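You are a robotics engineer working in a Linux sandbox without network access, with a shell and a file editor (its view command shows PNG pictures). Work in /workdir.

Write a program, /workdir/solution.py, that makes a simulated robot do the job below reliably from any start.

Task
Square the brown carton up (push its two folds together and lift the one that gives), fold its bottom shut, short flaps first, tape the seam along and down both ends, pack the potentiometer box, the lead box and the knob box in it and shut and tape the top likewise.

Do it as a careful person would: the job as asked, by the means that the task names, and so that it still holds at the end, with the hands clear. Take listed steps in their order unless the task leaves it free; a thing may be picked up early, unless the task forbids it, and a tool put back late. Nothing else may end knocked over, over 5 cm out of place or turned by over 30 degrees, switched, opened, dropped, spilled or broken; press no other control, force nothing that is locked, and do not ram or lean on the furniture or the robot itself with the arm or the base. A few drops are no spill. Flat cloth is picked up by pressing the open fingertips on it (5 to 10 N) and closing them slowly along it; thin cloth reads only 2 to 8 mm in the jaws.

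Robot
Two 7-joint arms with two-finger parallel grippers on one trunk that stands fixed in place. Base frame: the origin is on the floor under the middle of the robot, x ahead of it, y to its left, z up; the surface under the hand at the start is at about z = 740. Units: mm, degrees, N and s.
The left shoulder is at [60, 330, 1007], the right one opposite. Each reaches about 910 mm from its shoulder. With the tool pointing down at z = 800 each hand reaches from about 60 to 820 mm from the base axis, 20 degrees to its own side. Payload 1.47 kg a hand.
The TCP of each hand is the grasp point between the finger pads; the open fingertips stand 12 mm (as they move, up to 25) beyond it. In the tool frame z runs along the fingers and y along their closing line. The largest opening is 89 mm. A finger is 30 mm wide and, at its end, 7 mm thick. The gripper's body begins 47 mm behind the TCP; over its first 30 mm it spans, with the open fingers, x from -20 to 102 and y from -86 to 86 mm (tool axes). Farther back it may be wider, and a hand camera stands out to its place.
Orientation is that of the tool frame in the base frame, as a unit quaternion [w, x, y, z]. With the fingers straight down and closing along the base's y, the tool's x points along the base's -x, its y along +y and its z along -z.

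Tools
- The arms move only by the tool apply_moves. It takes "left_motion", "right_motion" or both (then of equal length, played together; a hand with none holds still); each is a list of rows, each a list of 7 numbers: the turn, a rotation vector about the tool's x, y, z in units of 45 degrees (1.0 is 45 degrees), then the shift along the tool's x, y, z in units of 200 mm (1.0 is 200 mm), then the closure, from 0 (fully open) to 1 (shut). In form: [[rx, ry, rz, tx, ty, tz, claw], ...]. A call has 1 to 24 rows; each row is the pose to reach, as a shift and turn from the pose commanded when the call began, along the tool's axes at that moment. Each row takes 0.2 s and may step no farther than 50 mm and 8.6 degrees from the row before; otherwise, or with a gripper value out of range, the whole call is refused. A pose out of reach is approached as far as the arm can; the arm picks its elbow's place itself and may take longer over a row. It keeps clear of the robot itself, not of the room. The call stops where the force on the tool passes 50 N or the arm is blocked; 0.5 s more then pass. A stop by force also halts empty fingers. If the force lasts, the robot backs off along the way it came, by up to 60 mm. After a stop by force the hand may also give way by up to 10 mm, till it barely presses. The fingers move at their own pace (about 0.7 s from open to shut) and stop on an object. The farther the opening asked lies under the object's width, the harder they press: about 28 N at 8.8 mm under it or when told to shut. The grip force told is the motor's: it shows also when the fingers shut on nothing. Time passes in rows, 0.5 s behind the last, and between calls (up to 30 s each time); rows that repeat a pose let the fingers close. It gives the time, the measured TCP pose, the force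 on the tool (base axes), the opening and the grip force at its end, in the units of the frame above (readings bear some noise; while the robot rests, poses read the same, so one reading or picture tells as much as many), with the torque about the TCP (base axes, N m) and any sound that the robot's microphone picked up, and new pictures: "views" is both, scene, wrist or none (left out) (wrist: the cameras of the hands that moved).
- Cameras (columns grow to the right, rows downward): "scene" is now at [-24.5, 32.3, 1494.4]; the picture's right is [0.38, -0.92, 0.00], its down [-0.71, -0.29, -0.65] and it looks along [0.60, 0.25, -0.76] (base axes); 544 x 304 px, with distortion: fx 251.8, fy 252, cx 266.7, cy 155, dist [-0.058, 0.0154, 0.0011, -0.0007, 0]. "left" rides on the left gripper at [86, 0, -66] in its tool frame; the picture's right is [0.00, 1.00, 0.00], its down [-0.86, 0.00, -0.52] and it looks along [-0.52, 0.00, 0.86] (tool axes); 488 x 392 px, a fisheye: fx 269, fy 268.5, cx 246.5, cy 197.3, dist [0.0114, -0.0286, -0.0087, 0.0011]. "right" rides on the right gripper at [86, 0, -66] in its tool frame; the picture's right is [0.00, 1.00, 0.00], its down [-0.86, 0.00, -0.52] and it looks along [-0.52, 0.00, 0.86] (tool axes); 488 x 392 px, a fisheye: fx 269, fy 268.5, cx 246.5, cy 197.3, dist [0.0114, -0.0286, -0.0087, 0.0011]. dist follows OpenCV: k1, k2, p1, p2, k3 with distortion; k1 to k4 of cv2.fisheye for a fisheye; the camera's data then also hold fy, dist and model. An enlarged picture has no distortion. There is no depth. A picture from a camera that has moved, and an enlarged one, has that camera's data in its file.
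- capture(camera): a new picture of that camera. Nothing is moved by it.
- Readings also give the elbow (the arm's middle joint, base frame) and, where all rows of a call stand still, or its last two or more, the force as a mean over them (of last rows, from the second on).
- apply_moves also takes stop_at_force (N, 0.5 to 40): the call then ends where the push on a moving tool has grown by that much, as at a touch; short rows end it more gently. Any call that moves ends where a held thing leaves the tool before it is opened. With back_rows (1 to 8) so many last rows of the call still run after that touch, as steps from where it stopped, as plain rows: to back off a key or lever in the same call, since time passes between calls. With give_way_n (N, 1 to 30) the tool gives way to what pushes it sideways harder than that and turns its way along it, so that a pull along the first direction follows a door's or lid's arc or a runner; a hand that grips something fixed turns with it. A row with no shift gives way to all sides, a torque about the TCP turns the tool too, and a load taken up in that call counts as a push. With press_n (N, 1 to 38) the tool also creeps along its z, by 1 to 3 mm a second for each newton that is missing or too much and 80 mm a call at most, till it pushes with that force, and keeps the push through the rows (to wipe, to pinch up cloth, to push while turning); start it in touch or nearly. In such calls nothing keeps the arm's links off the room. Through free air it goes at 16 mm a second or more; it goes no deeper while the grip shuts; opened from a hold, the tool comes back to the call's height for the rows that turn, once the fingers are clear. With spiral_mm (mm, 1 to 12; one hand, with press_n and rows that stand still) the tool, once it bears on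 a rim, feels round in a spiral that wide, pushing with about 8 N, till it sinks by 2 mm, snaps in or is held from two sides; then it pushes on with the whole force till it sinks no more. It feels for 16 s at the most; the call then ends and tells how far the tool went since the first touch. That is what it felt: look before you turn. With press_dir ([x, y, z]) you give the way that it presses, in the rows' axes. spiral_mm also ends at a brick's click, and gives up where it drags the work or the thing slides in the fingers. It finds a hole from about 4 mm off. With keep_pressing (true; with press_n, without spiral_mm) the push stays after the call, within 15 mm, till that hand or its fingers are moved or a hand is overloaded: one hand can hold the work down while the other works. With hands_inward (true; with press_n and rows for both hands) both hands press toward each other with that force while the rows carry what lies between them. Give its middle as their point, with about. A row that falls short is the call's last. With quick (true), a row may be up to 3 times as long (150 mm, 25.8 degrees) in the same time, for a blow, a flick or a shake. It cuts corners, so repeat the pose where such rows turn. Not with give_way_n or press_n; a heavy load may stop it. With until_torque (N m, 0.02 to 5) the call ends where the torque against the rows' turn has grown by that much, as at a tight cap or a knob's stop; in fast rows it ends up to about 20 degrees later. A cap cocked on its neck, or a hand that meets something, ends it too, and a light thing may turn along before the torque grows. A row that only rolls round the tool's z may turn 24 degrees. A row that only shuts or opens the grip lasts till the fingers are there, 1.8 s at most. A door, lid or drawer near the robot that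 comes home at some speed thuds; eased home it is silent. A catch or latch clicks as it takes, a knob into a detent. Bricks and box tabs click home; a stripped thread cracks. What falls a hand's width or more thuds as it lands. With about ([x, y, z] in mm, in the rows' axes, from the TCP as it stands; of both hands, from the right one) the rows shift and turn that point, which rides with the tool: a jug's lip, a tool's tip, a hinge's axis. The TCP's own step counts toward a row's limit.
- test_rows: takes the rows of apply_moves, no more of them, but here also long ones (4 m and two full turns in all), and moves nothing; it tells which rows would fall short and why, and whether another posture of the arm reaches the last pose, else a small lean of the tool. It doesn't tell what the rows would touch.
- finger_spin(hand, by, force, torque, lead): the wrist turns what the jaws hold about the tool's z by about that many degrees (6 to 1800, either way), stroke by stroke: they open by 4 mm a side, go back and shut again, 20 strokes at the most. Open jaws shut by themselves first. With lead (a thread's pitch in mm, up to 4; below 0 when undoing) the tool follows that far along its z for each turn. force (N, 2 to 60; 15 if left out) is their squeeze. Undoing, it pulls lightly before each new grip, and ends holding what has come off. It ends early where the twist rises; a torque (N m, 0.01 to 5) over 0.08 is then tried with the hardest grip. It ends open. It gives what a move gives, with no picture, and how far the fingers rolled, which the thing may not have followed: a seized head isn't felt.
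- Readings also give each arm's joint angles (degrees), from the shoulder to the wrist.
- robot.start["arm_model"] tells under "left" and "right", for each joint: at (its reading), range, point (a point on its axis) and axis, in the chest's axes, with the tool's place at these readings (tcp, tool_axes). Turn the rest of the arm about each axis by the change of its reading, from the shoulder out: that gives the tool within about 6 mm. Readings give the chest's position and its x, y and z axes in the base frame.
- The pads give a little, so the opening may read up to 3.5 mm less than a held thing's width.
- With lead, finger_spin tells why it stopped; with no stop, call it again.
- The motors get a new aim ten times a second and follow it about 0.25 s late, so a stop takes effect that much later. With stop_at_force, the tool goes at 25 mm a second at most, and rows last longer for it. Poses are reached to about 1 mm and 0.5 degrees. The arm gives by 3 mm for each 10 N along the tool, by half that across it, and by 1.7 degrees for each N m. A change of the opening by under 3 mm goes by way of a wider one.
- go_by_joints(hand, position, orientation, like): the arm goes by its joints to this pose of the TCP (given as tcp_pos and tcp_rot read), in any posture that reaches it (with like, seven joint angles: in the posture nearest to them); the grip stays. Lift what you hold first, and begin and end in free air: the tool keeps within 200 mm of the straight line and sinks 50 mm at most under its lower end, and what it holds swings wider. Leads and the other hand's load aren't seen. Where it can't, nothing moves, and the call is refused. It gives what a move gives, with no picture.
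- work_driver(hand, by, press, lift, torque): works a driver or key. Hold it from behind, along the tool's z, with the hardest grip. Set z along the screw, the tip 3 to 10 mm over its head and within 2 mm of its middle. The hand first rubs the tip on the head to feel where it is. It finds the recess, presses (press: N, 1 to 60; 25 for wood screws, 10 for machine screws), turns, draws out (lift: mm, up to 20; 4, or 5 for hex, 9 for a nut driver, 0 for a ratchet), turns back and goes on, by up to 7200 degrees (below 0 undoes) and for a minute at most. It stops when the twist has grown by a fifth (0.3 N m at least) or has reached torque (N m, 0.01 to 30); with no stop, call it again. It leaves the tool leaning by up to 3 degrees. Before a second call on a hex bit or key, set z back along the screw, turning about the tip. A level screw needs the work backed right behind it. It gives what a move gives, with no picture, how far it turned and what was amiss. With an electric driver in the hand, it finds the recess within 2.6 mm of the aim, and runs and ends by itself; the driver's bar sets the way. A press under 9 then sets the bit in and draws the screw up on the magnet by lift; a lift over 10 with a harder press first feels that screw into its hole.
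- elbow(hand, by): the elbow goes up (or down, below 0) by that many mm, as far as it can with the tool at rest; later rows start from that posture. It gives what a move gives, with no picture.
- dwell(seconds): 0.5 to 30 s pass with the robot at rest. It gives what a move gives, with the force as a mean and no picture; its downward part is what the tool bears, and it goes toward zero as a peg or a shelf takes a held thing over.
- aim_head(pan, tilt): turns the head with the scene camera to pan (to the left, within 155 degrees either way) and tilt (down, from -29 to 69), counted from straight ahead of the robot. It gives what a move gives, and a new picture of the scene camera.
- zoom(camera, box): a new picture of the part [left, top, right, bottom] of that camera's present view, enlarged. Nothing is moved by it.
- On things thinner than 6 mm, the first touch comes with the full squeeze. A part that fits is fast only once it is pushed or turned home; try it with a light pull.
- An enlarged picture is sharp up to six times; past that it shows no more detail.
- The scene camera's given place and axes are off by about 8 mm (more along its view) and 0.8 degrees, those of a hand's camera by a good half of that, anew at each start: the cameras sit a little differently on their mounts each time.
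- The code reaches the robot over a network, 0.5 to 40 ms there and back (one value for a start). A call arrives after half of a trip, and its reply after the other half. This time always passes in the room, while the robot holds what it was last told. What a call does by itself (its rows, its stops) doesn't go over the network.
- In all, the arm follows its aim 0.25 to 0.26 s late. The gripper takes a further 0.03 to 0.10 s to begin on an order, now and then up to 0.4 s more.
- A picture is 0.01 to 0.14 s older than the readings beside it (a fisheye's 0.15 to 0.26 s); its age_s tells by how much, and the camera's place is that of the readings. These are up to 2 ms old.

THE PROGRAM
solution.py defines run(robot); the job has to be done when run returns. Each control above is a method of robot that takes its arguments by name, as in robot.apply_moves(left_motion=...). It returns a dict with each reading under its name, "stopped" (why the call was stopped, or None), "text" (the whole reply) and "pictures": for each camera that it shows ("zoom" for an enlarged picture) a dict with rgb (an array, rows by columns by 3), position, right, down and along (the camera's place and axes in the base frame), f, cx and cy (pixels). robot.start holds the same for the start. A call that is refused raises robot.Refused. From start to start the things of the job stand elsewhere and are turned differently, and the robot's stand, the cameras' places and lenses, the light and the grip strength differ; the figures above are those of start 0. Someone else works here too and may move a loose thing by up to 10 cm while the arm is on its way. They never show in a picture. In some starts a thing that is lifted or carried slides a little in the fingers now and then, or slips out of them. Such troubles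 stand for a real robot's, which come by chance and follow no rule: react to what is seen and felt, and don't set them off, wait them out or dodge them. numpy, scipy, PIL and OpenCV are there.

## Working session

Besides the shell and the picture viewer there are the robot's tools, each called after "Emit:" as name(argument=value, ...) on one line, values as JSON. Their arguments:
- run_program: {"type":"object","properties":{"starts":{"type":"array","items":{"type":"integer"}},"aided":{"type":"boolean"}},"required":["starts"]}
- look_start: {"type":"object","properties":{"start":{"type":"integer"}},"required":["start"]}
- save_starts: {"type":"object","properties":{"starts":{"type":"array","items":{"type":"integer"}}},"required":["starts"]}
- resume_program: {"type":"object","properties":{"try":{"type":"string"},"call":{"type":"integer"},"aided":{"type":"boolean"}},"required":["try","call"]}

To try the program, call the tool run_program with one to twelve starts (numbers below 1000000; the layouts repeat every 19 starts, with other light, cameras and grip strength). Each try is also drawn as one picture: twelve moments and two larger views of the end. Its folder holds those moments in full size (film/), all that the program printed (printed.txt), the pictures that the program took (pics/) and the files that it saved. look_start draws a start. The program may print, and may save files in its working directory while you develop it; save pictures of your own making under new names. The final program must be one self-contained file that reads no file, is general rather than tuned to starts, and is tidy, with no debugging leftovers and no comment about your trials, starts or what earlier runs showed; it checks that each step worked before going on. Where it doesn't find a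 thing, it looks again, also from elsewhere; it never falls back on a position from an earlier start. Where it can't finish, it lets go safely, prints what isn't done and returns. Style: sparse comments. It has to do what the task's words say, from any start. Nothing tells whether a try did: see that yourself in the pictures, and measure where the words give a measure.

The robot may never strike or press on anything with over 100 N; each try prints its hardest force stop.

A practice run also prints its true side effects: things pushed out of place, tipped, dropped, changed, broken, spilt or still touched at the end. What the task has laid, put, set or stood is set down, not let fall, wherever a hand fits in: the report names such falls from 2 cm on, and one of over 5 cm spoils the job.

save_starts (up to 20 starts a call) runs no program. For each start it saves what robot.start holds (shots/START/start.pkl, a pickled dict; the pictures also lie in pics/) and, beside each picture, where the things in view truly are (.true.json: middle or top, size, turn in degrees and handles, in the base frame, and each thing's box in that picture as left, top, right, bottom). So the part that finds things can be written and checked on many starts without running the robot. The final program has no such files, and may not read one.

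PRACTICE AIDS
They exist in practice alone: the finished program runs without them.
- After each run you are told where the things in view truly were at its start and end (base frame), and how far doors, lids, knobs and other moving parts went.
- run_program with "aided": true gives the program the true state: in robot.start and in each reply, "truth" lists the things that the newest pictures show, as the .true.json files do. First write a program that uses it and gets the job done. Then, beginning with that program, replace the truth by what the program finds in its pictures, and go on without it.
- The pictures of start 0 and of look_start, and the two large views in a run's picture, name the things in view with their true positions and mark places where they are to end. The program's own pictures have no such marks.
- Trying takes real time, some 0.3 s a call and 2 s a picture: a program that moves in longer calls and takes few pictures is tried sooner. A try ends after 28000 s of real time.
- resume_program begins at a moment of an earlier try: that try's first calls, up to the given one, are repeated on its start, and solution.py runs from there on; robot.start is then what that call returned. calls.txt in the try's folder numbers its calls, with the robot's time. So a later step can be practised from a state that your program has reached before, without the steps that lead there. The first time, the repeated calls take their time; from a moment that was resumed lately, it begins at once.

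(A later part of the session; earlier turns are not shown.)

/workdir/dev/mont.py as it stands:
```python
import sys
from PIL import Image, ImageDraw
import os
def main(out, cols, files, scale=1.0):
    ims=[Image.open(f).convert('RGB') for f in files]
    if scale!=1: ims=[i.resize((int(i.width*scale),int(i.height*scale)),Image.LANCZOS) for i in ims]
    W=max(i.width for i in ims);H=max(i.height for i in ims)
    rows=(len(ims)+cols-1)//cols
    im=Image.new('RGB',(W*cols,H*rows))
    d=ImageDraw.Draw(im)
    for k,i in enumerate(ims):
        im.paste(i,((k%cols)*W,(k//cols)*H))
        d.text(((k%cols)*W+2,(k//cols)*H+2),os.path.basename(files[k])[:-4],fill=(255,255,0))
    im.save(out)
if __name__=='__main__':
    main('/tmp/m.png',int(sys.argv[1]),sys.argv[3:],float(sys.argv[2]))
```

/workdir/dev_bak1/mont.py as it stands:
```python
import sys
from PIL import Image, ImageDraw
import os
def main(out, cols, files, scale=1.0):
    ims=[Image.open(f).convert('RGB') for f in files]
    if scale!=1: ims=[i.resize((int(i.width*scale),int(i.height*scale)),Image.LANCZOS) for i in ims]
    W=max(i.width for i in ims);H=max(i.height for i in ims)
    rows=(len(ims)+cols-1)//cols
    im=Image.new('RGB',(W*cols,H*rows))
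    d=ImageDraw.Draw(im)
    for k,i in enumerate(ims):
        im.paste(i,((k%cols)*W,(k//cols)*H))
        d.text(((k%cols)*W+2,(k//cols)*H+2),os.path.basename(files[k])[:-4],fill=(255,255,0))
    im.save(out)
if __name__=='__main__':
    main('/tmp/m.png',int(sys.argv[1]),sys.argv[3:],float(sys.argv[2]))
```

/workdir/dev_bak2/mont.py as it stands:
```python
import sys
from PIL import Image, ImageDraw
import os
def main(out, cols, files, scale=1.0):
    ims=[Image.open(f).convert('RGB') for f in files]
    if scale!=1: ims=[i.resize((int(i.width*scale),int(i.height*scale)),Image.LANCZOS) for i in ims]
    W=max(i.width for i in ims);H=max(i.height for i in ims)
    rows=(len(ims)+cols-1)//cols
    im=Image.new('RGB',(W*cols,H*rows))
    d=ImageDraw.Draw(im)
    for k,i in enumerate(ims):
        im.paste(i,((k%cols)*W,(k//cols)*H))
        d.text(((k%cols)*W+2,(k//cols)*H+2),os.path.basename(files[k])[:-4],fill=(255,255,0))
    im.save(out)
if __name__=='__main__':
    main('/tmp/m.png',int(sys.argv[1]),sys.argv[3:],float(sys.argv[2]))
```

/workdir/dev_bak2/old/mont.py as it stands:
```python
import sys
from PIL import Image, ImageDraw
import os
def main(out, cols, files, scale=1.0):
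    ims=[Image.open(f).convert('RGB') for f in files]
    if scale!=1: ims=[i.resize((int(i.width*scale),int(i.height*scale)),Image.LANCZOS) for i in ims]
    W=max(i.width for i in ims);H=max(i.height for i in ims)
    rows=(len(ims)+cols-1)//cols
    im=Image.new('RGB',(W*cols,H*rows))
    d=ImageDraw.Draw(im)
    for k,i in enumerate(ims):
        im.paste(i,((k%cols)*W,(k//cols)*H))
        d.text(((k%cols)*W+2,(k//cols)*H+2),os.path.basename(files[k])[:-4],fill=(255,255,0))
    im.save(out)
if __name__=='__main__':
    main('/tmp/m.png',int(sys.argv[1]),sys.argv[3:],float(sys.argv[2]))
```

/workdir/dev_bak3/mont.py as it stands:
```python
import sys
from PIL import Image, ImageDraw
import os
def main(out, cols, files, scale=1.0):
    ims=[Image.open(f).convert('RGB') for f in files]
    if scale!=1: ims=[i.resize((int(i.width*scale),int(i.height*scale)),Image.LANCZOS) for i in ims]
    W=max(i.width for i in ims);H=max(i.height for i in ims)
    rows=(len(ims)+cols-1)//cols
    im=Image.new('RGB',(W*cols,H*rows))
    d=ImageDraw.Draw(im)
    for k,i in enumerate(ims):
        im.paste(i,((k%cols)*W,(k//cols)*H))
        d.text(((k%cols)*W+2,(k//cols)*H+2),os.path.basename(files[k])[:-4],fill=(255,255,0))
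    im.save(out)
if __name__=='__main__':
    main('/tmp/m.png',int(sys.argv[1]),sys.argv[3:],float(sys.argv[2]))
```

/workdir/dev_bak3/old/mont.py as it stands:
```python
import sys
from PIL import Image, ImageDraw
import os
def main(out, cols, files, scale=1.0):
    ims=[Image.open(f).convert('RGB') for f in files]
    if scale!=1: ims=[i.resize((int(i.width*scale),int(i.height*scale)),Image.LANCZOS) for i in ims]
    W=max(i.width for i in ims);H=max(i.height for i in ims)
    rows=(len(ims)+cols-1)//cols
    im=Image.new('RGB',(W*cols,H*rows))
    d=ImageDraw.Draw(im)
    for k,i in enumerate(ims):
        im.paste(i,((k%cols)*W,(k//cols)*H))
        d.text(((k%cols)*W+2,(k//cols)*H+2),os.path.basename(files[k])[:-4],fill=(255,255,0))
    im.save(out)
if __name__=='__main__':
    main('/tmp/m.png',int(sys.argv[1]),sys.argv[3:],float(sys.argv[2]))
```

```bash
cd /workdir; ls runs/061_start111/*.png | grep -v fit_ | head -20; ls runs/061_start102/trouble*; python3 dev/mont.py 3 1 runs/061_start111/trouble_220_right.png runs/061_start111/trouble_220_scene.png runs/061_start111/trouble_173_scene.png runs/061_start102/trouble_241_right.png runs/061_start102/trouble_241_scene.png runs/061_start109/trouble_164_scene.png
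```

```text
runs/061_start111/film.png
runs/061_start111/trouble_173_scene.png
runs/061_start111/trouble_174_left.png
runs/061_start111/trouble_175_right.png
runs/061_start111/trouble_220_scene.png
runs/061_start111/trouble_221_left.png
runs/061_start111/trouble_222_right.png
runs/061_start111/trouble_251_scene.png
runs/061_start111/trouble_252_left.png
runs/061_start111/trouble_253_right.png
runs/061_start111/trouble_281_scene.png
runs/061_start111/trouble_282_left.png
runs/061_start111/trouble_283_right.png
runs/061_start111/trouble_313_scene.png
runs/061_start111/trouble_314_left.png
runs/061_start111/trouble_315_right.png
runs/061_start111/trouble_345_scene.png
runs/061_start111/trouble_346_left.png
runs/061_start111/trouble_347_right.png
runs/061_start111/trouble_375_scene.png
runs/061_start102/trouble_214_scene.png
runs/061_start102/trouble_215_left.png
runs/061_start102/trouble_216_right.png
runs/061_start102/trouble_241_scene.png
runs/061_start102/trouble_242_left.png
runs/061_start102/trouble_243_right.png
runs/061_start102/trouble_267_scene.png
runs/061_start102/trouble_268_left.png
runs/061_start102/trouble_269_right.png
runs/061_start102/trouble_293_scene.png
runs/061_start102/trouble_294_left.png
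runs/061_start102/trouble_295_right.pngTraceback (most recent call last):
  File "/workdir/dev/mont.py", line 16, in <module>
    main('/tmp/m.png',int(sys.argv[1]),sys.argv[3:],float(sys.argv[2]))
    ~~~~^^^^^^^^^^^^^^^^^^^^^^^^^^^^^^^^^^^^^^^^^^^^^^^^^^^^^^^^^^^^^^^
  File "/workdir/dev/mont.py", line 5, in main
    ims=[Image.open(f).convert('RGB') for f in files]
         ~~~~~~~~~~^^^
    fp = builtins.open(filename, "rb")
FileNotFoundError: [Errno 2] No such file or directory: 'runs/061_start111/trouble_220_right.png'
```

View /tmp/m.png

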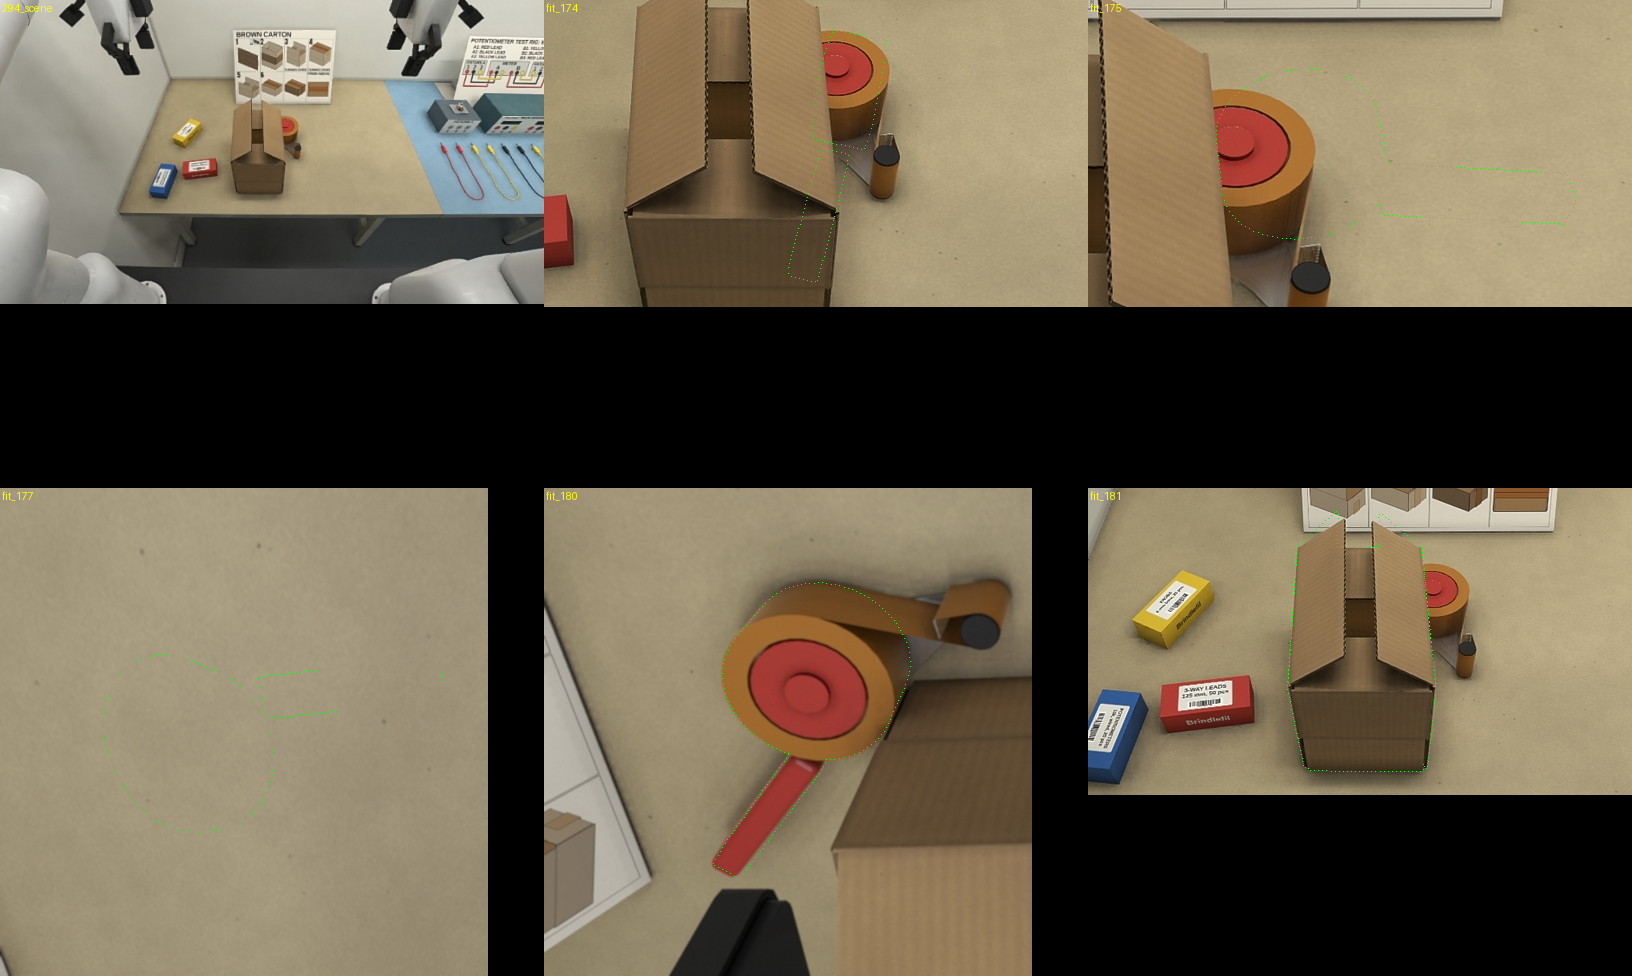

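```bash
cd /workdir; python3 dev/mont.py 3 1 runs/061_start111/trouble_222_right.png runs/061_start111/trouble_220_scene.png runs/061_start111/trouble_173_scene.png runs/061_start102/trouble_243_right.png runs/061_start102/trouble_241_scene.png runs/061_start109/trouble_164_scene.png && echo ok
```

```text
ok
```

View /tmp/m.png

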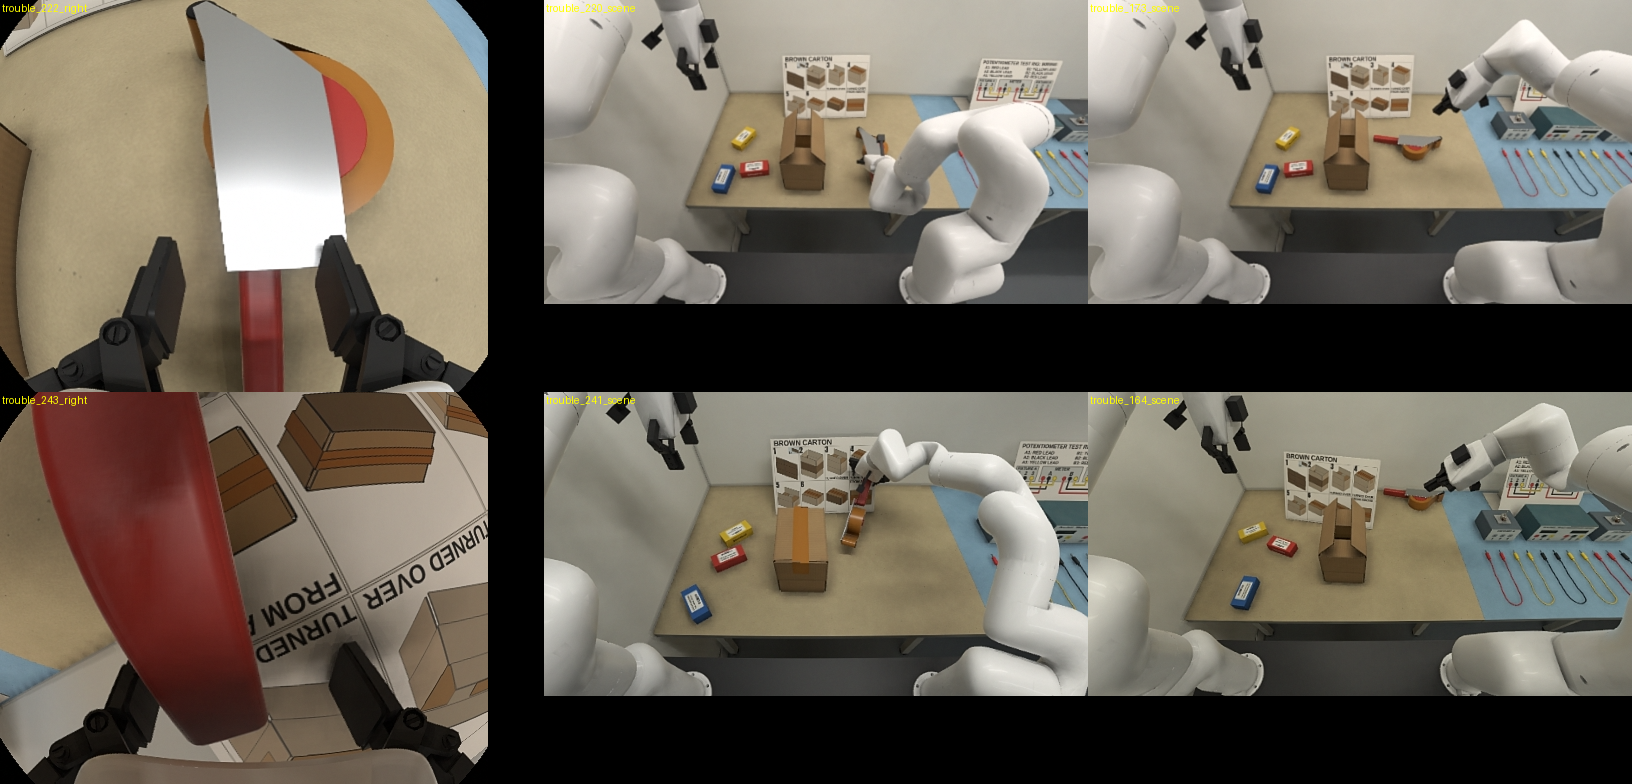

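```bash
cd /workdir; for s in 103 107 108 110; do echo "#### $s"; grep -n -B3 -A3 "^Trouble" runs/061_start$s/log.txt | grep -v "hands in\|  trouble t" | cut -c1-150 | head -40; grep "in hand\|^==.*seal" runs/061_start$s/log.txt | tr '\n' ';'; echo; done; grep -h "in hand" runs/061_start10[01456]/log.txt | tr '\n' ';'
```

```text
#### 103
93-  tilt 46 heard: snap t=377 l e[1, -1, 1] F[5.2, -0.4, -0.2] w89 r e[-2, 1, -1] F[-4.6, 0.4, -5.0] w22
94-  gun down -1.1 t=405 l e[0, 0, 0] F[0.2, 0.5, 0.4] w89 r e[0, 0, 0] F[0.1, 0.3, -3.2] w22
95-carton [513.0, 31.0, 2.2, -2.9, 90.0, 90.0, 90.4, 77.2] [0.75]
96:Trouble: the tape doesn't hold the flaps down
97-    at tape:1398 call 238
== 4_seal: call 169 t=280;in hand [ 4.1 -1.  -0.7] 0.32 ;in hand [ 2.5 -2.8  0.3] 0.29 ;== 8_seal: call 486 t=860;in hand [ 1.8 -2.8 -0. ] 0.28 ;
#### 107
14-unmoved? scene 0.76 [0.0, -0.1, 0.1] [0.76]
15-  pushed t=65 l e[1, 5, 2] F[-0.4, 5.2, 1.1] w70 r e[1, -3, 2] F[0.8, -5.2, 0.7] w70
16-  popped t=69 l e[0, 6, 1] F[1.2, 7.6, -0.2] w70 r e[1, -5, 1] F[0.8, -7.2, 0.3] w70
17:Trouble: a move was stopped: stopped in row 12 (right hand): the force on the tool passed its limit at 58 N (the readings are from after the stop);
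18-    at square:987 pop_open:927 move:189 call 54
--
91-    roll -114 49 felt 3.1 off [2.3 0.1] F [-2 -1  3] L [1 0 0] 
92-    roll -114 49 felt -1.0 off [-0.7  0.1] F [ 1 -1  0] L [1 1 0] 
93-    roll -114 49 felt 2.2 off [ 1.  -0.9] F [-2  0  2] L [1 0 0] 
94:Trouble: the roller doesn't meet the carton
95-    at tape:1394 lay_tape:1380 roll:1568 call 225
--
177-lead box [639.1, 467.5, -3.9] [0.90]
178-unmoved? left 0.92 [1.2, 4.0, -0.4] [0.92]
179-  gripped t=724 l e[2, 0, 1] F[0.9, -0.8, 1.5] w51 r e[-1, 1, 0] F[-0.1, 0.0, 0.3] w89
180:Trouble: a move was stopped: stopped in row 9 (left hand): the held thing left the tool; the commanded pose is now the measured one
181-    at pack:1505 hover:192 move:189 call 413
== 4_seal: call 171 t=304;in hand [ 3.2 -2.9 -2.1] 0.28 ;in hand [ 4.5 -1.6 -3.5] 0.28 ;== 8_seal: call 498 t=892;in hand [ 4.7 -0.9 -2.4] 0.30 ;
#### 108
82-    roll -114 49 felt 1.9 off [ 2.2 -3.9] F [-2  0  1] L [2 0 1] 
83-    roll -114 49 felt 2.0 off [ 2.9 -4.3] F [-2  0  1] L [2 0 0] 
84-    roll -114 49 felt 1.5 off [ 3.5 -4.7] F [-2  1 -1] L [2 0 0] 
85:Trouble: the roller doesn't meet the carton
86-    at tape:1394 lay_tape:1380 roll:1568 call 202
== 4_seal: call 149 t=264;in hand [ 4.7 -0.8 -3.2] 0.32 ;in hand [ 3.3 -0.6 -1.7] 0.30 ;== 8_seal: call 459 t=820;in hand [ 3.  -1.5 -2.1] 0.27 ;
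#### 110
85-  tilt 46 heard: snap t=355 l e[4, 0, 1] F[4.2, -0.1, 0.6] w89 r e[-2, 1, -2] F[-3.3, -0.2, -4.7] w22
86-  gun down -0.9 t=382 l e[0, 0, 0] F[0.1, -1.2, 0.0] w89 r e[0, 0, 0] F[-0.2, 0.4, -1.7] w22
87-carton [514.0, 29.3, 1.8, -2.6, 90.0, 90.0, 88.6, 71.9] [0.66]
88:Trouble: the tape doesn't hold the flaps down
89-    at tape:1398 call 214
--
129-  tilt 46 heard: snap t=483 l e[0, 2, 1] F[3.7, -0.7, -0.2] w89 r e[0, -2, -1] F[-3.2, 0.5, -4.3] w22
130-  gun down -0.8 t=510 l e[0, -1, 0] F[-0.3, -1.0, -0.1] w89 r e[0, 0, 0] F[-0.1, -0.6, -2.8] w22
131-carton [512.6, 24.4, 4.5, -2.6, 90.0, 90.0, 88.8, 72.4] [0.78]
132:Trouble: the tape doesn't hold the flaps down
133-    at tape:1398 call 288
--
173-  tilt 50 heard: snap t=614 l e[0, -1, 0] F[4.4, 0.0, -0.8] w89 r e[0, 0, 0] F[-5.3, -0.1, -3.4] w22
174-  gun down -1.3 t=641 l e[0, -1, 0] F[-0.8, 0.2, -0.2] w89 r e[0, 0, 0] F[-0.1, -1.4, -2.4] w22
175-carton [510.5, 22.2, 7.2, -2.3, 90.0, 90.0, 82.9, 70.4] [0.85]
176:Trouble: the tape doesn't hold the flaps down
177-    at tape:1398 call 360
--
224-  tilt 46 heard: snap t=768 l e[3, 2, 1] F[4.6, -0.2, -1.0] w89 r e[-1, -2, 1] F[-5.6, 0.8, -4.2] w22
225-  gun down 4.2 t=795 l e[0, 0, 0] F[0.4, 0.2, 0.4] w89 r e[0, 0, 0] F[-0.6, 0.0, -3.5] w22
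226-carton [516.8, 32.8, 2.9, -2.7, 90.0, 90.0, 88.6, 73.4] [0.68]
227:Trouble: the tape doesn't hold the flaps down
228-    at tape:1398 call 450
--
262-    roll -114 49 felt 4.1 off [ 2.5 -3.2] F [-3  2  4] L [1 0 0] 
263-    roll -114 49 felt -0.3 off [-0.5 -3.2] F [1 1 1] L [1 0 0] 
264-    roll -114 49 felt 1.5 off [ 0.9 -4.1] F [-1  1  1] L [0 0 0] 
265:Trouble: the roller doesn't meet the carton
266-    at tape:1394 lay_tape:1380 roll:1568 call 506
--
373-carton [506.8, 36.0, -1.8, 2.6, 61.6, 62.6, -43.4, -41.9] [0.80]
374-carton [507.0, 36.0, -1.7, 2.6, 61.6, 62.6, -43.5, -41.9] [0.81]
375-unmoved? scene 0.57 [-0.0, -0.1, 0.0] [0.57]
376:Trouble: a move was stopped: stopped in row 6 (right hand): the force on the tool changed by as much as was asked; the commanded pose now lies on 
377-    at fold_long:1111 move:189 call 753
== 4_seal: call 148 t=259;in hand [ 6.2  0.2 -3.8] 0.29 ;in hand [ 6.   0.  -3.7] 0.29 ;in hand [ 7.4  0.8 -2.3] 0.31 ;in hand [ 8.4 -2.3 -1.8] 0.27 ;in hand [ 7.2  1.1 -2.6] 0.28 ;in hand [ 5.2  0.  -1.6] 0.25 ;== 8_seal: call 776 t=1384;in hand [ 7.1  1.4 -2.6] 0.26 ;
in hand [ 5.3 -0.3 -2.8] 0.30 ;in hand [ 3.5 -2.  -1.4] 0.26 ;in hand [ 4.2 -0.7 -2.1] 0.31 ;in hand [ 3.1 -2.2 -1.5] 0.31 ;in hand [ 7.1 -0.9 -3.5] 0.31 ;in hand [ 3.4 -0.6 -1.7] 0.31 ;in hand [ 5.6  0.1 -2.5] 0.29 ;in hand [ 4.7 -1.8 -1.4] 0.32 ;in hand [ 6.5 -1.3 -3.3] 0.33 ;in hand [ 7.4 -0.5 -3. ] 0.31 ;
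```

```bash
cd /workdir; for s in 110; do sed -n '50,87p' runs/061_start$s/log.txt | cut -c1-110; done; echo; sed -n '75,84p' runs/061_start108/log.txt | cut -c1-110; echo;  sed -n '84,93p' runs/061_start107/log.txt | cut -c1-110; sed -n '8,20p' runs/061_start107/log.txt | cut -c1-150; grep -h -A1 "gun down" runs/061_start1*/log.txt | grep "^carton" | cut -c1-70; ls runs/061_start110/fit_21[0-9]* runs/061_start103/fit_23[0-9]* runs/061_start107/trouble_05*
```

```text
== 4_seal: call 148 t=259
carton [512.1, 28.8, -0.9, -1.6, 90.0, 90.0, 42.5, 42.2] [0.86]
tape gun [525.0, -415.8, 20.4, 0.0, 0.0, 1.0] [0.74]
unmoved? right 0.30 [3.0, -6.1, -0.4] [0.30]
  gripped t=270 l e[0, 0, 0] F[0.5, -0.1, -0.4] w89 r e[1, 0, -1] F[-0.5, -0.3, 0.0] w22
in hand [ 6.2  0.2 -3.8] 0.29 
unmoved? scene 0.32 [0.5, 0.8, 0.2] [0.32]
  held t=288 l e[5, -1, 8] F[2.3, 0.7, 9.2] w46 r e[0, 0, 0] F[-0.3, -0.3, -4.6] w22
    roll 114 6 felt 2.1 off [0. 0.] F [2 2 1] L [1 0 9] 
    roll 114 6 felt 3.8 off [-1.6  0. ] F [4 0 1] L [0 0 9] rip
    roll 114 24 felt 4.4 off [-3.7  0. ] F [4 0 1] L [-2  1  8] rip
    roll 114 42 felt 5.7 off [-4.8  0. ] F [ 6 -1  1] L [-2  1  8] rip
    roll 105 53 felt 6.0 off [-3.6  0. ] F [4 0 6] L [-1 -1  6] rip
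    roll 85 53 felt 8.6 off [-3.6  0. ] F [0 0 9] L [1 0 5] rip
    roll 60 53 felt 8.3 off [-3.6  0.6] F [ 1 -1  8] L [0 0 4] rip
    roll 35 53 felt 8.0 off [-3.6  1. ] F [1 0 8] L [0 0 5] rip
    roll 10 53 felt 7.2 off [-3.6  1.4] F [1 0 7] L [ 0  0 -1] rip, rip
    roll -15 53 felt 8.3 off [-3.6  1.9] F [1 0 8] L [0 0 0] rip
    roll -40 53 felt 7.6 off [-3.6  3.2] F [ 0 -1  8] L [ 0  0 -1] rip, rip
    roll -65 53 felt 6.8 off [-3.6  4.6] F [0 1 7] L [1 0 0] rip
    roll -85 53 felt 6.3 off [-3.6  5.4] F [0 0 6] L [ 0  0 -1] rip
tape at [114.   0.  16.] min 0.54 med 0.55 share 1.00
  backed t=340 l e[3, 0, 0] F[-1.2, 0.2, -1.1] w89 r e[0, 0, 0] F[-0.4, 0.1, 2.3] w22
    roll -100 53 felt 4.6 off [-1.6  5.7] F [0 0 5] L [0 0 0] rip
    roll -110 53 felt 2.9 off [-1.6  5.8] F [-1  0  3] L [-1  0 -1] 
    roll -114 49 felt -0.6 off [-1.3  5.4] F [1 0 0] L [0 1 0] 
    roll -114 49 felt -0.5 off [0.2 4.5] F [1 0 0] L [0 1 0] 
    roll -114 49 felt 1.2 off [1.7 3.6] F [-1  0  1] L [0 0 0] 
    roll -114 49 felt 2.3 off [2.6 3.1] F [-2  1  1] L [1 0 0] 
    roll -114 44 felt 2.8 off [3.2 2.8] F [-3  0  1] L [2 1 0] 
    roll -114 36 felt 3.5 off [4.3 2.8] F [-4 -1  1] L [ 4  1 -1] rip
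    roll -114 26 felt 3.5 off [5.3 2.8] F [-4  1  1] L [4 0 0] rip
    roll -114 16 felt 2.7 off [6.3 2.8] F [-3  0  0] L [3 1 0] 
    roll -114 16 felt 5.3 off [8.  2.8] F [-5 -1  1] L [4 0 1] 
    roll -114 6 felt 5.2 off [7.2 2.8] F [-5  0  1] L [5 0 0] rip
  tilt 46 heard: snap t=355 l e[4, 0, 1] F[4.2, -0.1, 0.6] w89 r e[-2, 1, -2] F[-3.3, -0.2, -4.7] w22
  gun down -0.9 t=382 l e[0, 0, 0] F[0.1, -1.2, 0.0] w89 r e[0, 0, 0] F[-0.2, 0.4, -1.7] w22
carton [514.0, 29.3, 1.8, -2.6, 90.0, 90.0, 88.6, 71.9] [0.66]

    roll -110 53 felt 0.4 off [-3.5  1.6] F [0 0 1] L [0 0 0] 
    roll -110 53 felt 0.6 off [-2.6  0.1] F [ 0 -1  0] L [0 0 1] 
    roll -110 53 felt 2.6 off [-1.9 -1.2] F [-2  1  2] L [1 0 1] 
    roll -114 49 felt 0.6 off [-1.5 -1.8] F [-1  0  0] L [0 0 0] 
    roll -114 49 felt 1.3 off [-0.4 -2.4] F [-1 -1  0] L [1 0 0] 
    roll -114 49 felt 1.2 off [ 0.5 -2.9] F [-1  0  0] L [1 0 0] 
    roll -114 49 felt 1.7 off [ 1.4 -3.5] F [-2  1  1] L [1 0 0] 
    roll -114 49 felt 1.9 off [ 2.2 -3.9] F [-2  0  1] L [2 0 1] 
    roll -114 49 felt 2.0 off [ 2.9 -4.3] F [-2  0  1] L [2 0 0] 
    roll -114 49 felt 1.5 off [ 3.5 -4.7] F [-2  1 -1] L [2 0 0] 

    roll -110 53 felt 1.9 off [1.9 3. ] F [0 0 2] L [0 0 0] 
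    roll -110 53 felt 2.1 off [2.3 2.2] F [-1 -1  2] L [0 1 1] 
    roll -110 53 felt 4.5 off [2.8 1.5] F [-2 -1  4] L [ 1 -1  0] 
    roll -114 49 felt 1.4 off [2.7 1.6] F [-1  0  2] L [2 0 0] 
    roll -114 49 felt 4.4 off [3.5 1.1] F [-3  0  4] L [2 1 0] 
    roll -114 49 felt 1.5 off [0.5 1.1] F [-1 -1  2] L [1 0 0] 
    roll -114 49 felt 1.0 off [1.3 0.7] F [ 0 -1  2] L [0 0 0] 
    roll -114 49 felt 3.1 off [2.3 0.1] F [-2 -1  3] L [1 0 0] 
    roll -114 49 felt -1.0 off [-0.7  0.1] F [ 1 -1  0] L [1 1 0] 
    roll -114 49 felt 2.2 off [ 1.  -0.9] F [-2  0  2] L [1 0 0] 
carton [570.3, 68.5, -0.0] [0.77]
slide to [[555.3, 56.5, -0.0], [540.3, 44.5, -0.0]] [0.77]
unmoved? scene 0.71 [0.2, 0.2, 0.1] [0.71]
  pressed t=45 l e[0, -2, 4] F[-1.0, 0.3, 5.5] w61 r e[3, 2, 4] F[-2.0, -1.5, 9.0] w59
  slid t=47 l e[1, -2, 4] F[0.6, 1.2, 3.9] w61 r e[4, 3, 4] F[1.5, 1.1, 4.8] w59
carton [543.8, 45.8, -0.3] [0.84]
unmoved? scene 0.76 [0.0, -0.1, 0.1] [0.76]
  pushed t=65 l e[1, 5, 2] F[-0.4, 5.2, 1.1] w70 r e[1, -3, 2] F[0.8, -5.2, 0.7] w70
  popped t=69 l e[0, 6, 1] F[1.2, 7.6, -0.2] w70 r e[1, -5, 1] F[0.8, -7.2, 0.3] w70
Trouble: a move was stopped: stopped in row 12 (right hand): the force on the tool passed its limit at 58 N (the readings are from after the stop); th
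    at square:987 pop_open:927 move:189 call 54
  trouble t=72 l e[0, 0, 0] F[0.4, 1.3, 0.7] w70 r e[0, 0, 0] F[0.1, 0.0, -0.2] w70
    hands in carton's frame [ -1. 244.  21.] [  11. -133.  153.]
carton [509.4, 28.7, 2.2, -2.8, 90.0, 90.0, 89.6, 87.5] [0.71]
carton [509.6, 32.6, -3.0, 2.4, 90.0, 90.0, 86.0, 90.2] [0.67]
carton [511.4, 21.3, 2.5, -2.6, 90.0, 90.0, 91.1, 87.6] [0.75]
carton [508.0, 27.3, -0.7, 2.4, 90.0, 90.0, 85.9, 90.5] [0.65]
carton [513.0, 31.0, 2.2, -2.9, 90.0, 90.0, 90.4, 77.2] [0.75]
carton [513.4, 27.4, 4.7, -2.8, 90.0, 90.0, 91.1, 86.8] [0.58]
carton [510.3, 34.7, -0.8, 2.6, 90.0, 90.0, 86.5, 91.0] [0.68]
carton [520.4, 22.2, 1.6, -2.3, 90.0, 90.0, 91.2, 87.7] [0.73]
carton [514.1, 24.2, -2.4, 2.2, 90.0, 90.0, 86.5, 90.3] [0.66]
carton [525.6, 23.3, 2.3, -2.0, 90.0, 90.0, 91.0, 87.8] [0.73]
carton [520.6, 26.8, -1.3, 2.0, 90.0, 90.0, 87.7, 90.9] [0.65]
carton [505.0, 30.5, 2.6, -2.5, 90.0, 90.0, 83.0, 87.3] [0.60]
carton [509.1, 38.3, -1.4, 2.1, 90.0, 90.0, 86.2, 90.5] [0.65]
carton [512.8, 26.8, 3.5, -2.7, 90.0, 90.0, 90.7, 87.0] [0.79]
carton [510.8, 33.3, -1.4, 2.4, 90.0, 90.0, 86.0, 89.3] [0.67]
carton [516.7, 25.6, 3.4, -2.7, 90.0, 90.0, 90.3, 89.0] [0.51]
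carton [507.4, 35.3, -1.5, 2.3, 90.0, 90.0, 86.6, 90.5] [0.65]
carton [514.0, 29.3, 1.8, -2.6, 90.0, 90.0, 88.6, 71.9] [0.66]
carton [512.6, 24.4, 4.5, -2.6, 90.0, 90.0, 88.8, 72.4] [0.78]
carton [510.5, 22.2, 7.2, -2.3, 90.0, 90.0, 82.9, 70.4] [0.85]
carton [516.8, 32.8, 2.9, -2.7, 90.0, 90.0, 88.6, 73.4] [0.68]
carton [518.6, 24.8, 6.7, -2.6, 90.0, 90.0, 88.8, 88.6] [0.63]
carton [507.0, 38.7, -3.8, 2.4, 90.0, 90.0, 87.0, 89.1] [0.67]
runs/061_start103/fit_238.png
runs/061_start107/trouble_054_scene.png
runs/061_start107/trouble_055_left.png
runs/061_start107/trouble_056_right.png
runs/061_start110/fit_214.png
runs/061_start110/fit_218.png
runs/061_start110/fit_219.png
```

```bash
cd /workdir; ls runs/061_start110/ | grep -E "fit_(28[0-9]|36[0-9]|45[0-9])|trouble_21" | tr '\n' ' '; python3 dev/mont.py 3 1 runs/061_start110/fit_214.png runs/061_start110/fit_360.png runs/061_start103/fit_238.png runs/061_start107/trouble_054_scene.png runs/061_start107/trouble_056_right.png runs/061_start110/trouble_216_right.png
```

```text
fit_288.png fit_360.png fit_364.png fit_365.png fit_369.png fit_450.png fit_454.png fit_455.png fit_456.png trouble_214_scene.png trouble_215_left.png trouble_216_right.png 
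```

View /tmp/m.png

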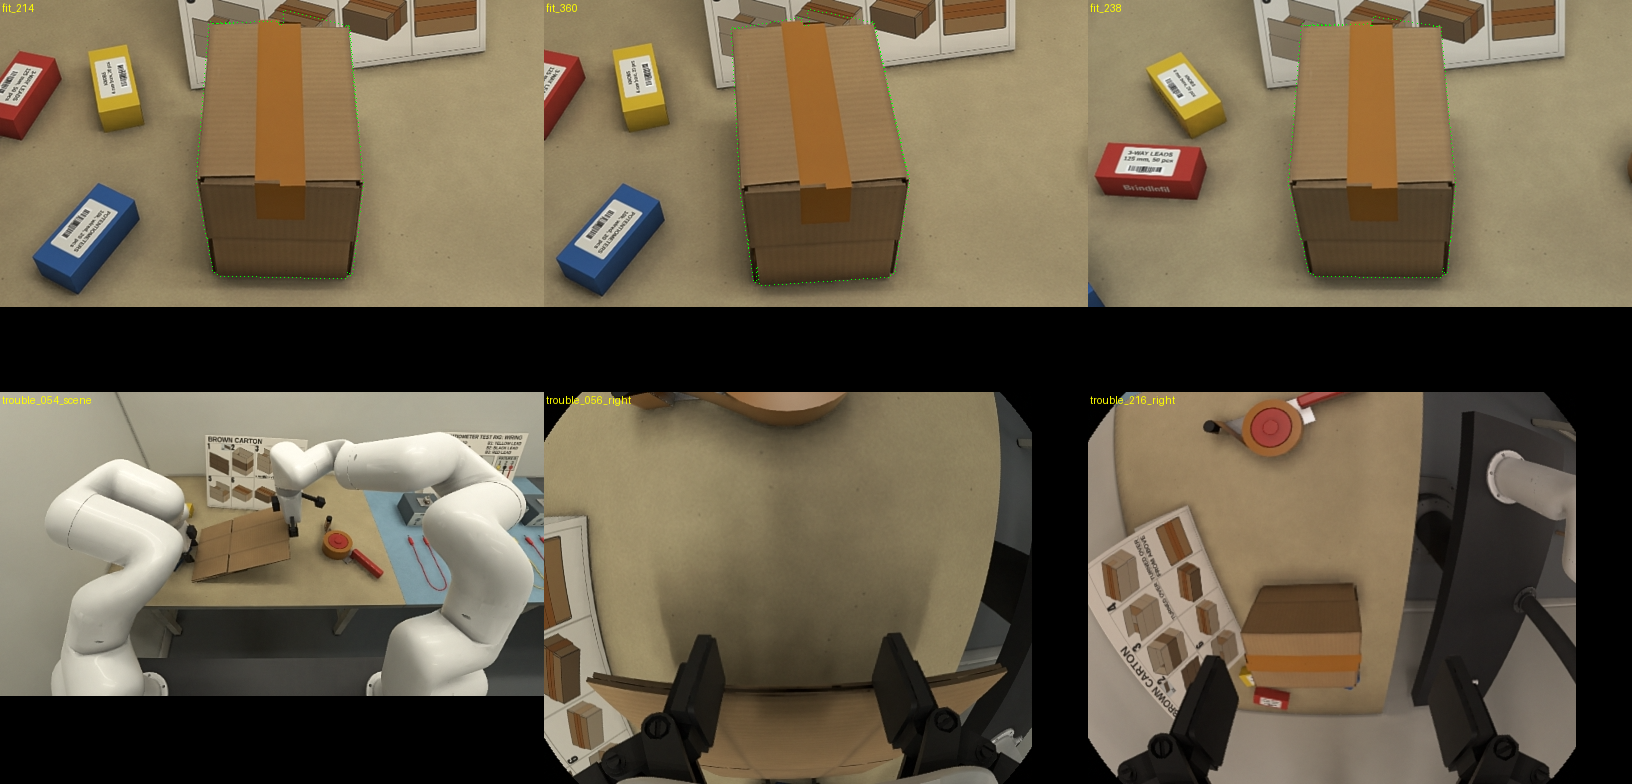

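```bash
cd /workdir
grep -h "popped" runs/061*/log.txt runs/059*/log.txt runs/058*/log.txt | awk '{print $8,$15,$16}' | tr '\n' ';'; echo; grep -h " 75 t=" runs/061*/log.txt | awk '{print $8,$9,$15,$16,$17}' | tr '\n' ';'; echo; grep -h "^tape at" runs/061*/log.txt runs/058*/log.txt | awk '{print $(NF-4), $(NF-2)}' | sort -n | head -8 | tr '\n' ';'; echo; grep -n -B4 -A2 "^Trouble" runs/061_start104/log.txt | grep -v "  trouble\|hands in" | cut -c1-130 | head -24; grep -n "potentiometer box \[" runs/061_start104/log.txt
```

```text
7.1, F[-0.3, -6.6,;7.6, F[0.2, -6.7,;8.2, F[2.1, -7.3,;7.6, F[2.2, -7.5,;8.2, F[0.2, -7.1,;6.8, F[0.2, -6.8,;7.3, F[-0.8, -7.3,;7.6, F[0.8, -7.2,;6.1, F[0.4, -6.3,;8.3, F[0.0, -6.7,;10.3, F[0.8, -9.3,;8.7, F[-0.4, -7.6,;6.5, F[-0.4, -6.5,;7.5, F[0.0, -7.4,;6.5, F[-1.1, -6.9,;7.7, F[0.3, -7.2,;8.9, F[-0.8, -7.9,;7.8, F[-0.2, -6.5,;8.3, F[-0.3, -6.5,;6.7, F[-0.3, -6.5,;7.7, F[0.2, -6.3,;7.7, F[0.8, -7.3,;7.3, F[0.2, -6.9,;8.5, F[1.5, -6.9,;11.0, F[-0.3, -8.4,;5.7, F[0.5, -6.2,;7.0, F[-1.1, -6.4,;4.4, F[0.9, -5.3,;7.2, F[-0.4, -7.6,;8.0, F[0.3, -8.0,;6.9, F[1.4, -5.9,;7.3, F[2.4, -5.9,;9.5, F[0.3, -7.6,;
1.5, -0.2] F[-0.4, -2.5, 1.1];2.5, -0.9] F[-0.2, -2.8, 1.0];2.6, -2.3] F[1.9, -0.2, 0.1];1.3, -1.3] F[1.2, -1.8, 1.3];1.3, -0.9] F[0.2, -1.4, 0.2];2.5, -1.0] F[-0.7, -2.0, 1.5];1.4, -0.9] F[0.1, -1.9, 0.6];2.0, -1.6] F[0.7, -3.0, 1.9];1.5, -1.8] F[-0.5, -1.0, 0.8];1.1, -1.7] F[-0.7, -2.2, 1.4];1.3, -1.8] F[-0.5, -2.0, 1.9];2.0, -2.2] F[0.6, -2.4, 1.7];
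0.36 0.38;0.41 0.48;0.44 0.48;0.46 0.47;0.46 0.51;0.47 0.50;0.48 0.50;0.49 0.51;
121-carton [516.4, 22.2, 0.1, 2.4, 0.0, 0.7, -42.0, -40.8] [0.72]
122-carton [516.4, 22.3, 0.1, 2.4, 0.0, 0.7, -41.9, -40.9] [0.72]
123-inside blue [0.0] [0.72]
124-potentiometer box [482.5, 211.5, 80.8, 41.2] [0.65]
125:Trouble: the potentiometer box can't be seen as expected
126-    at pack:1499 grip_box:1468 see:805 call 316
129-carton [516.3, 22.3, 0.1, 2.4, 0.0, 0.7, -41.9, -40.9] [0.72]
130-inside blue [0.0] [0.72]
131-potentiometer box [482.6, 211.6, 80.8, 41.2] [0.62]
132:Trouble: the potentiometer box can't be seen as expected
133-    at pack:1499 grip_box:1468 see:805 call 334
136-carton [516.3, 22.4, 0.1, 2.4, 0.0, 0.7, -41.8, -40.9] [0.73]
137-inside blue [0.0] [0.73]
138-potentiometer box [482.5, 211.6, 80.7, 41.2] [0.64]
139:Trouble: the potentiometer box can't be seen as expected
140-    at pack:1499 grip_box:1468 see:805 call 352
143-carton [516.4, 22.3, 0.1, 2.4, 0.0, 0.7, -41.9, -40.9] [0.73]
144-inside blue [0.0] [0.73]
145-potentiometer box [482.5, 211.5, 80.8, 41.1] [0.63]
146:Trouble: the potentiometer box can't be seen as expected
147-    at pack:1499 grip_box:1468 see:805 call 370
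124:potentiometer box [482.5, 211.5, 80.8, 41.2] [0.65]
131:potentiometer box [482.6, 211.6, 80.8, 41.2] [0.62]
138:potentiometer box [482.5, 211.6, 80.7, 41.2] [0.64]
145:potentiometer box [482.5, 211.5, 80.8, 41.1] [0.63]
152:potentiometer box [482.5, 211.5, 80.8, 41.1] [0.62]
153:potentiometer box [482.4, 210.7, 80.8] [0.56]
```

```bash
cd /workdir; ls runs/061_start104 | grep -E "fit_3(0[5-9]|1[0-9])|trouble_31" | tr '\n' ' '; python3 dev/mont.py 4 0.8 $(ls runs/061_start104/fit_3{08,09,10,11,12,13,14,15,16}.png 2>/dev/null | tail -5) runs/061_start104/trouble_316_scene.png runs/061_start104/trouble_317_left.png
```

```text
fit_306.png fit_309.png fit_310.png fit_312.png fit_315.png trouble_316_scene.png trouble_317_left.png trouble_318_right.png 
```

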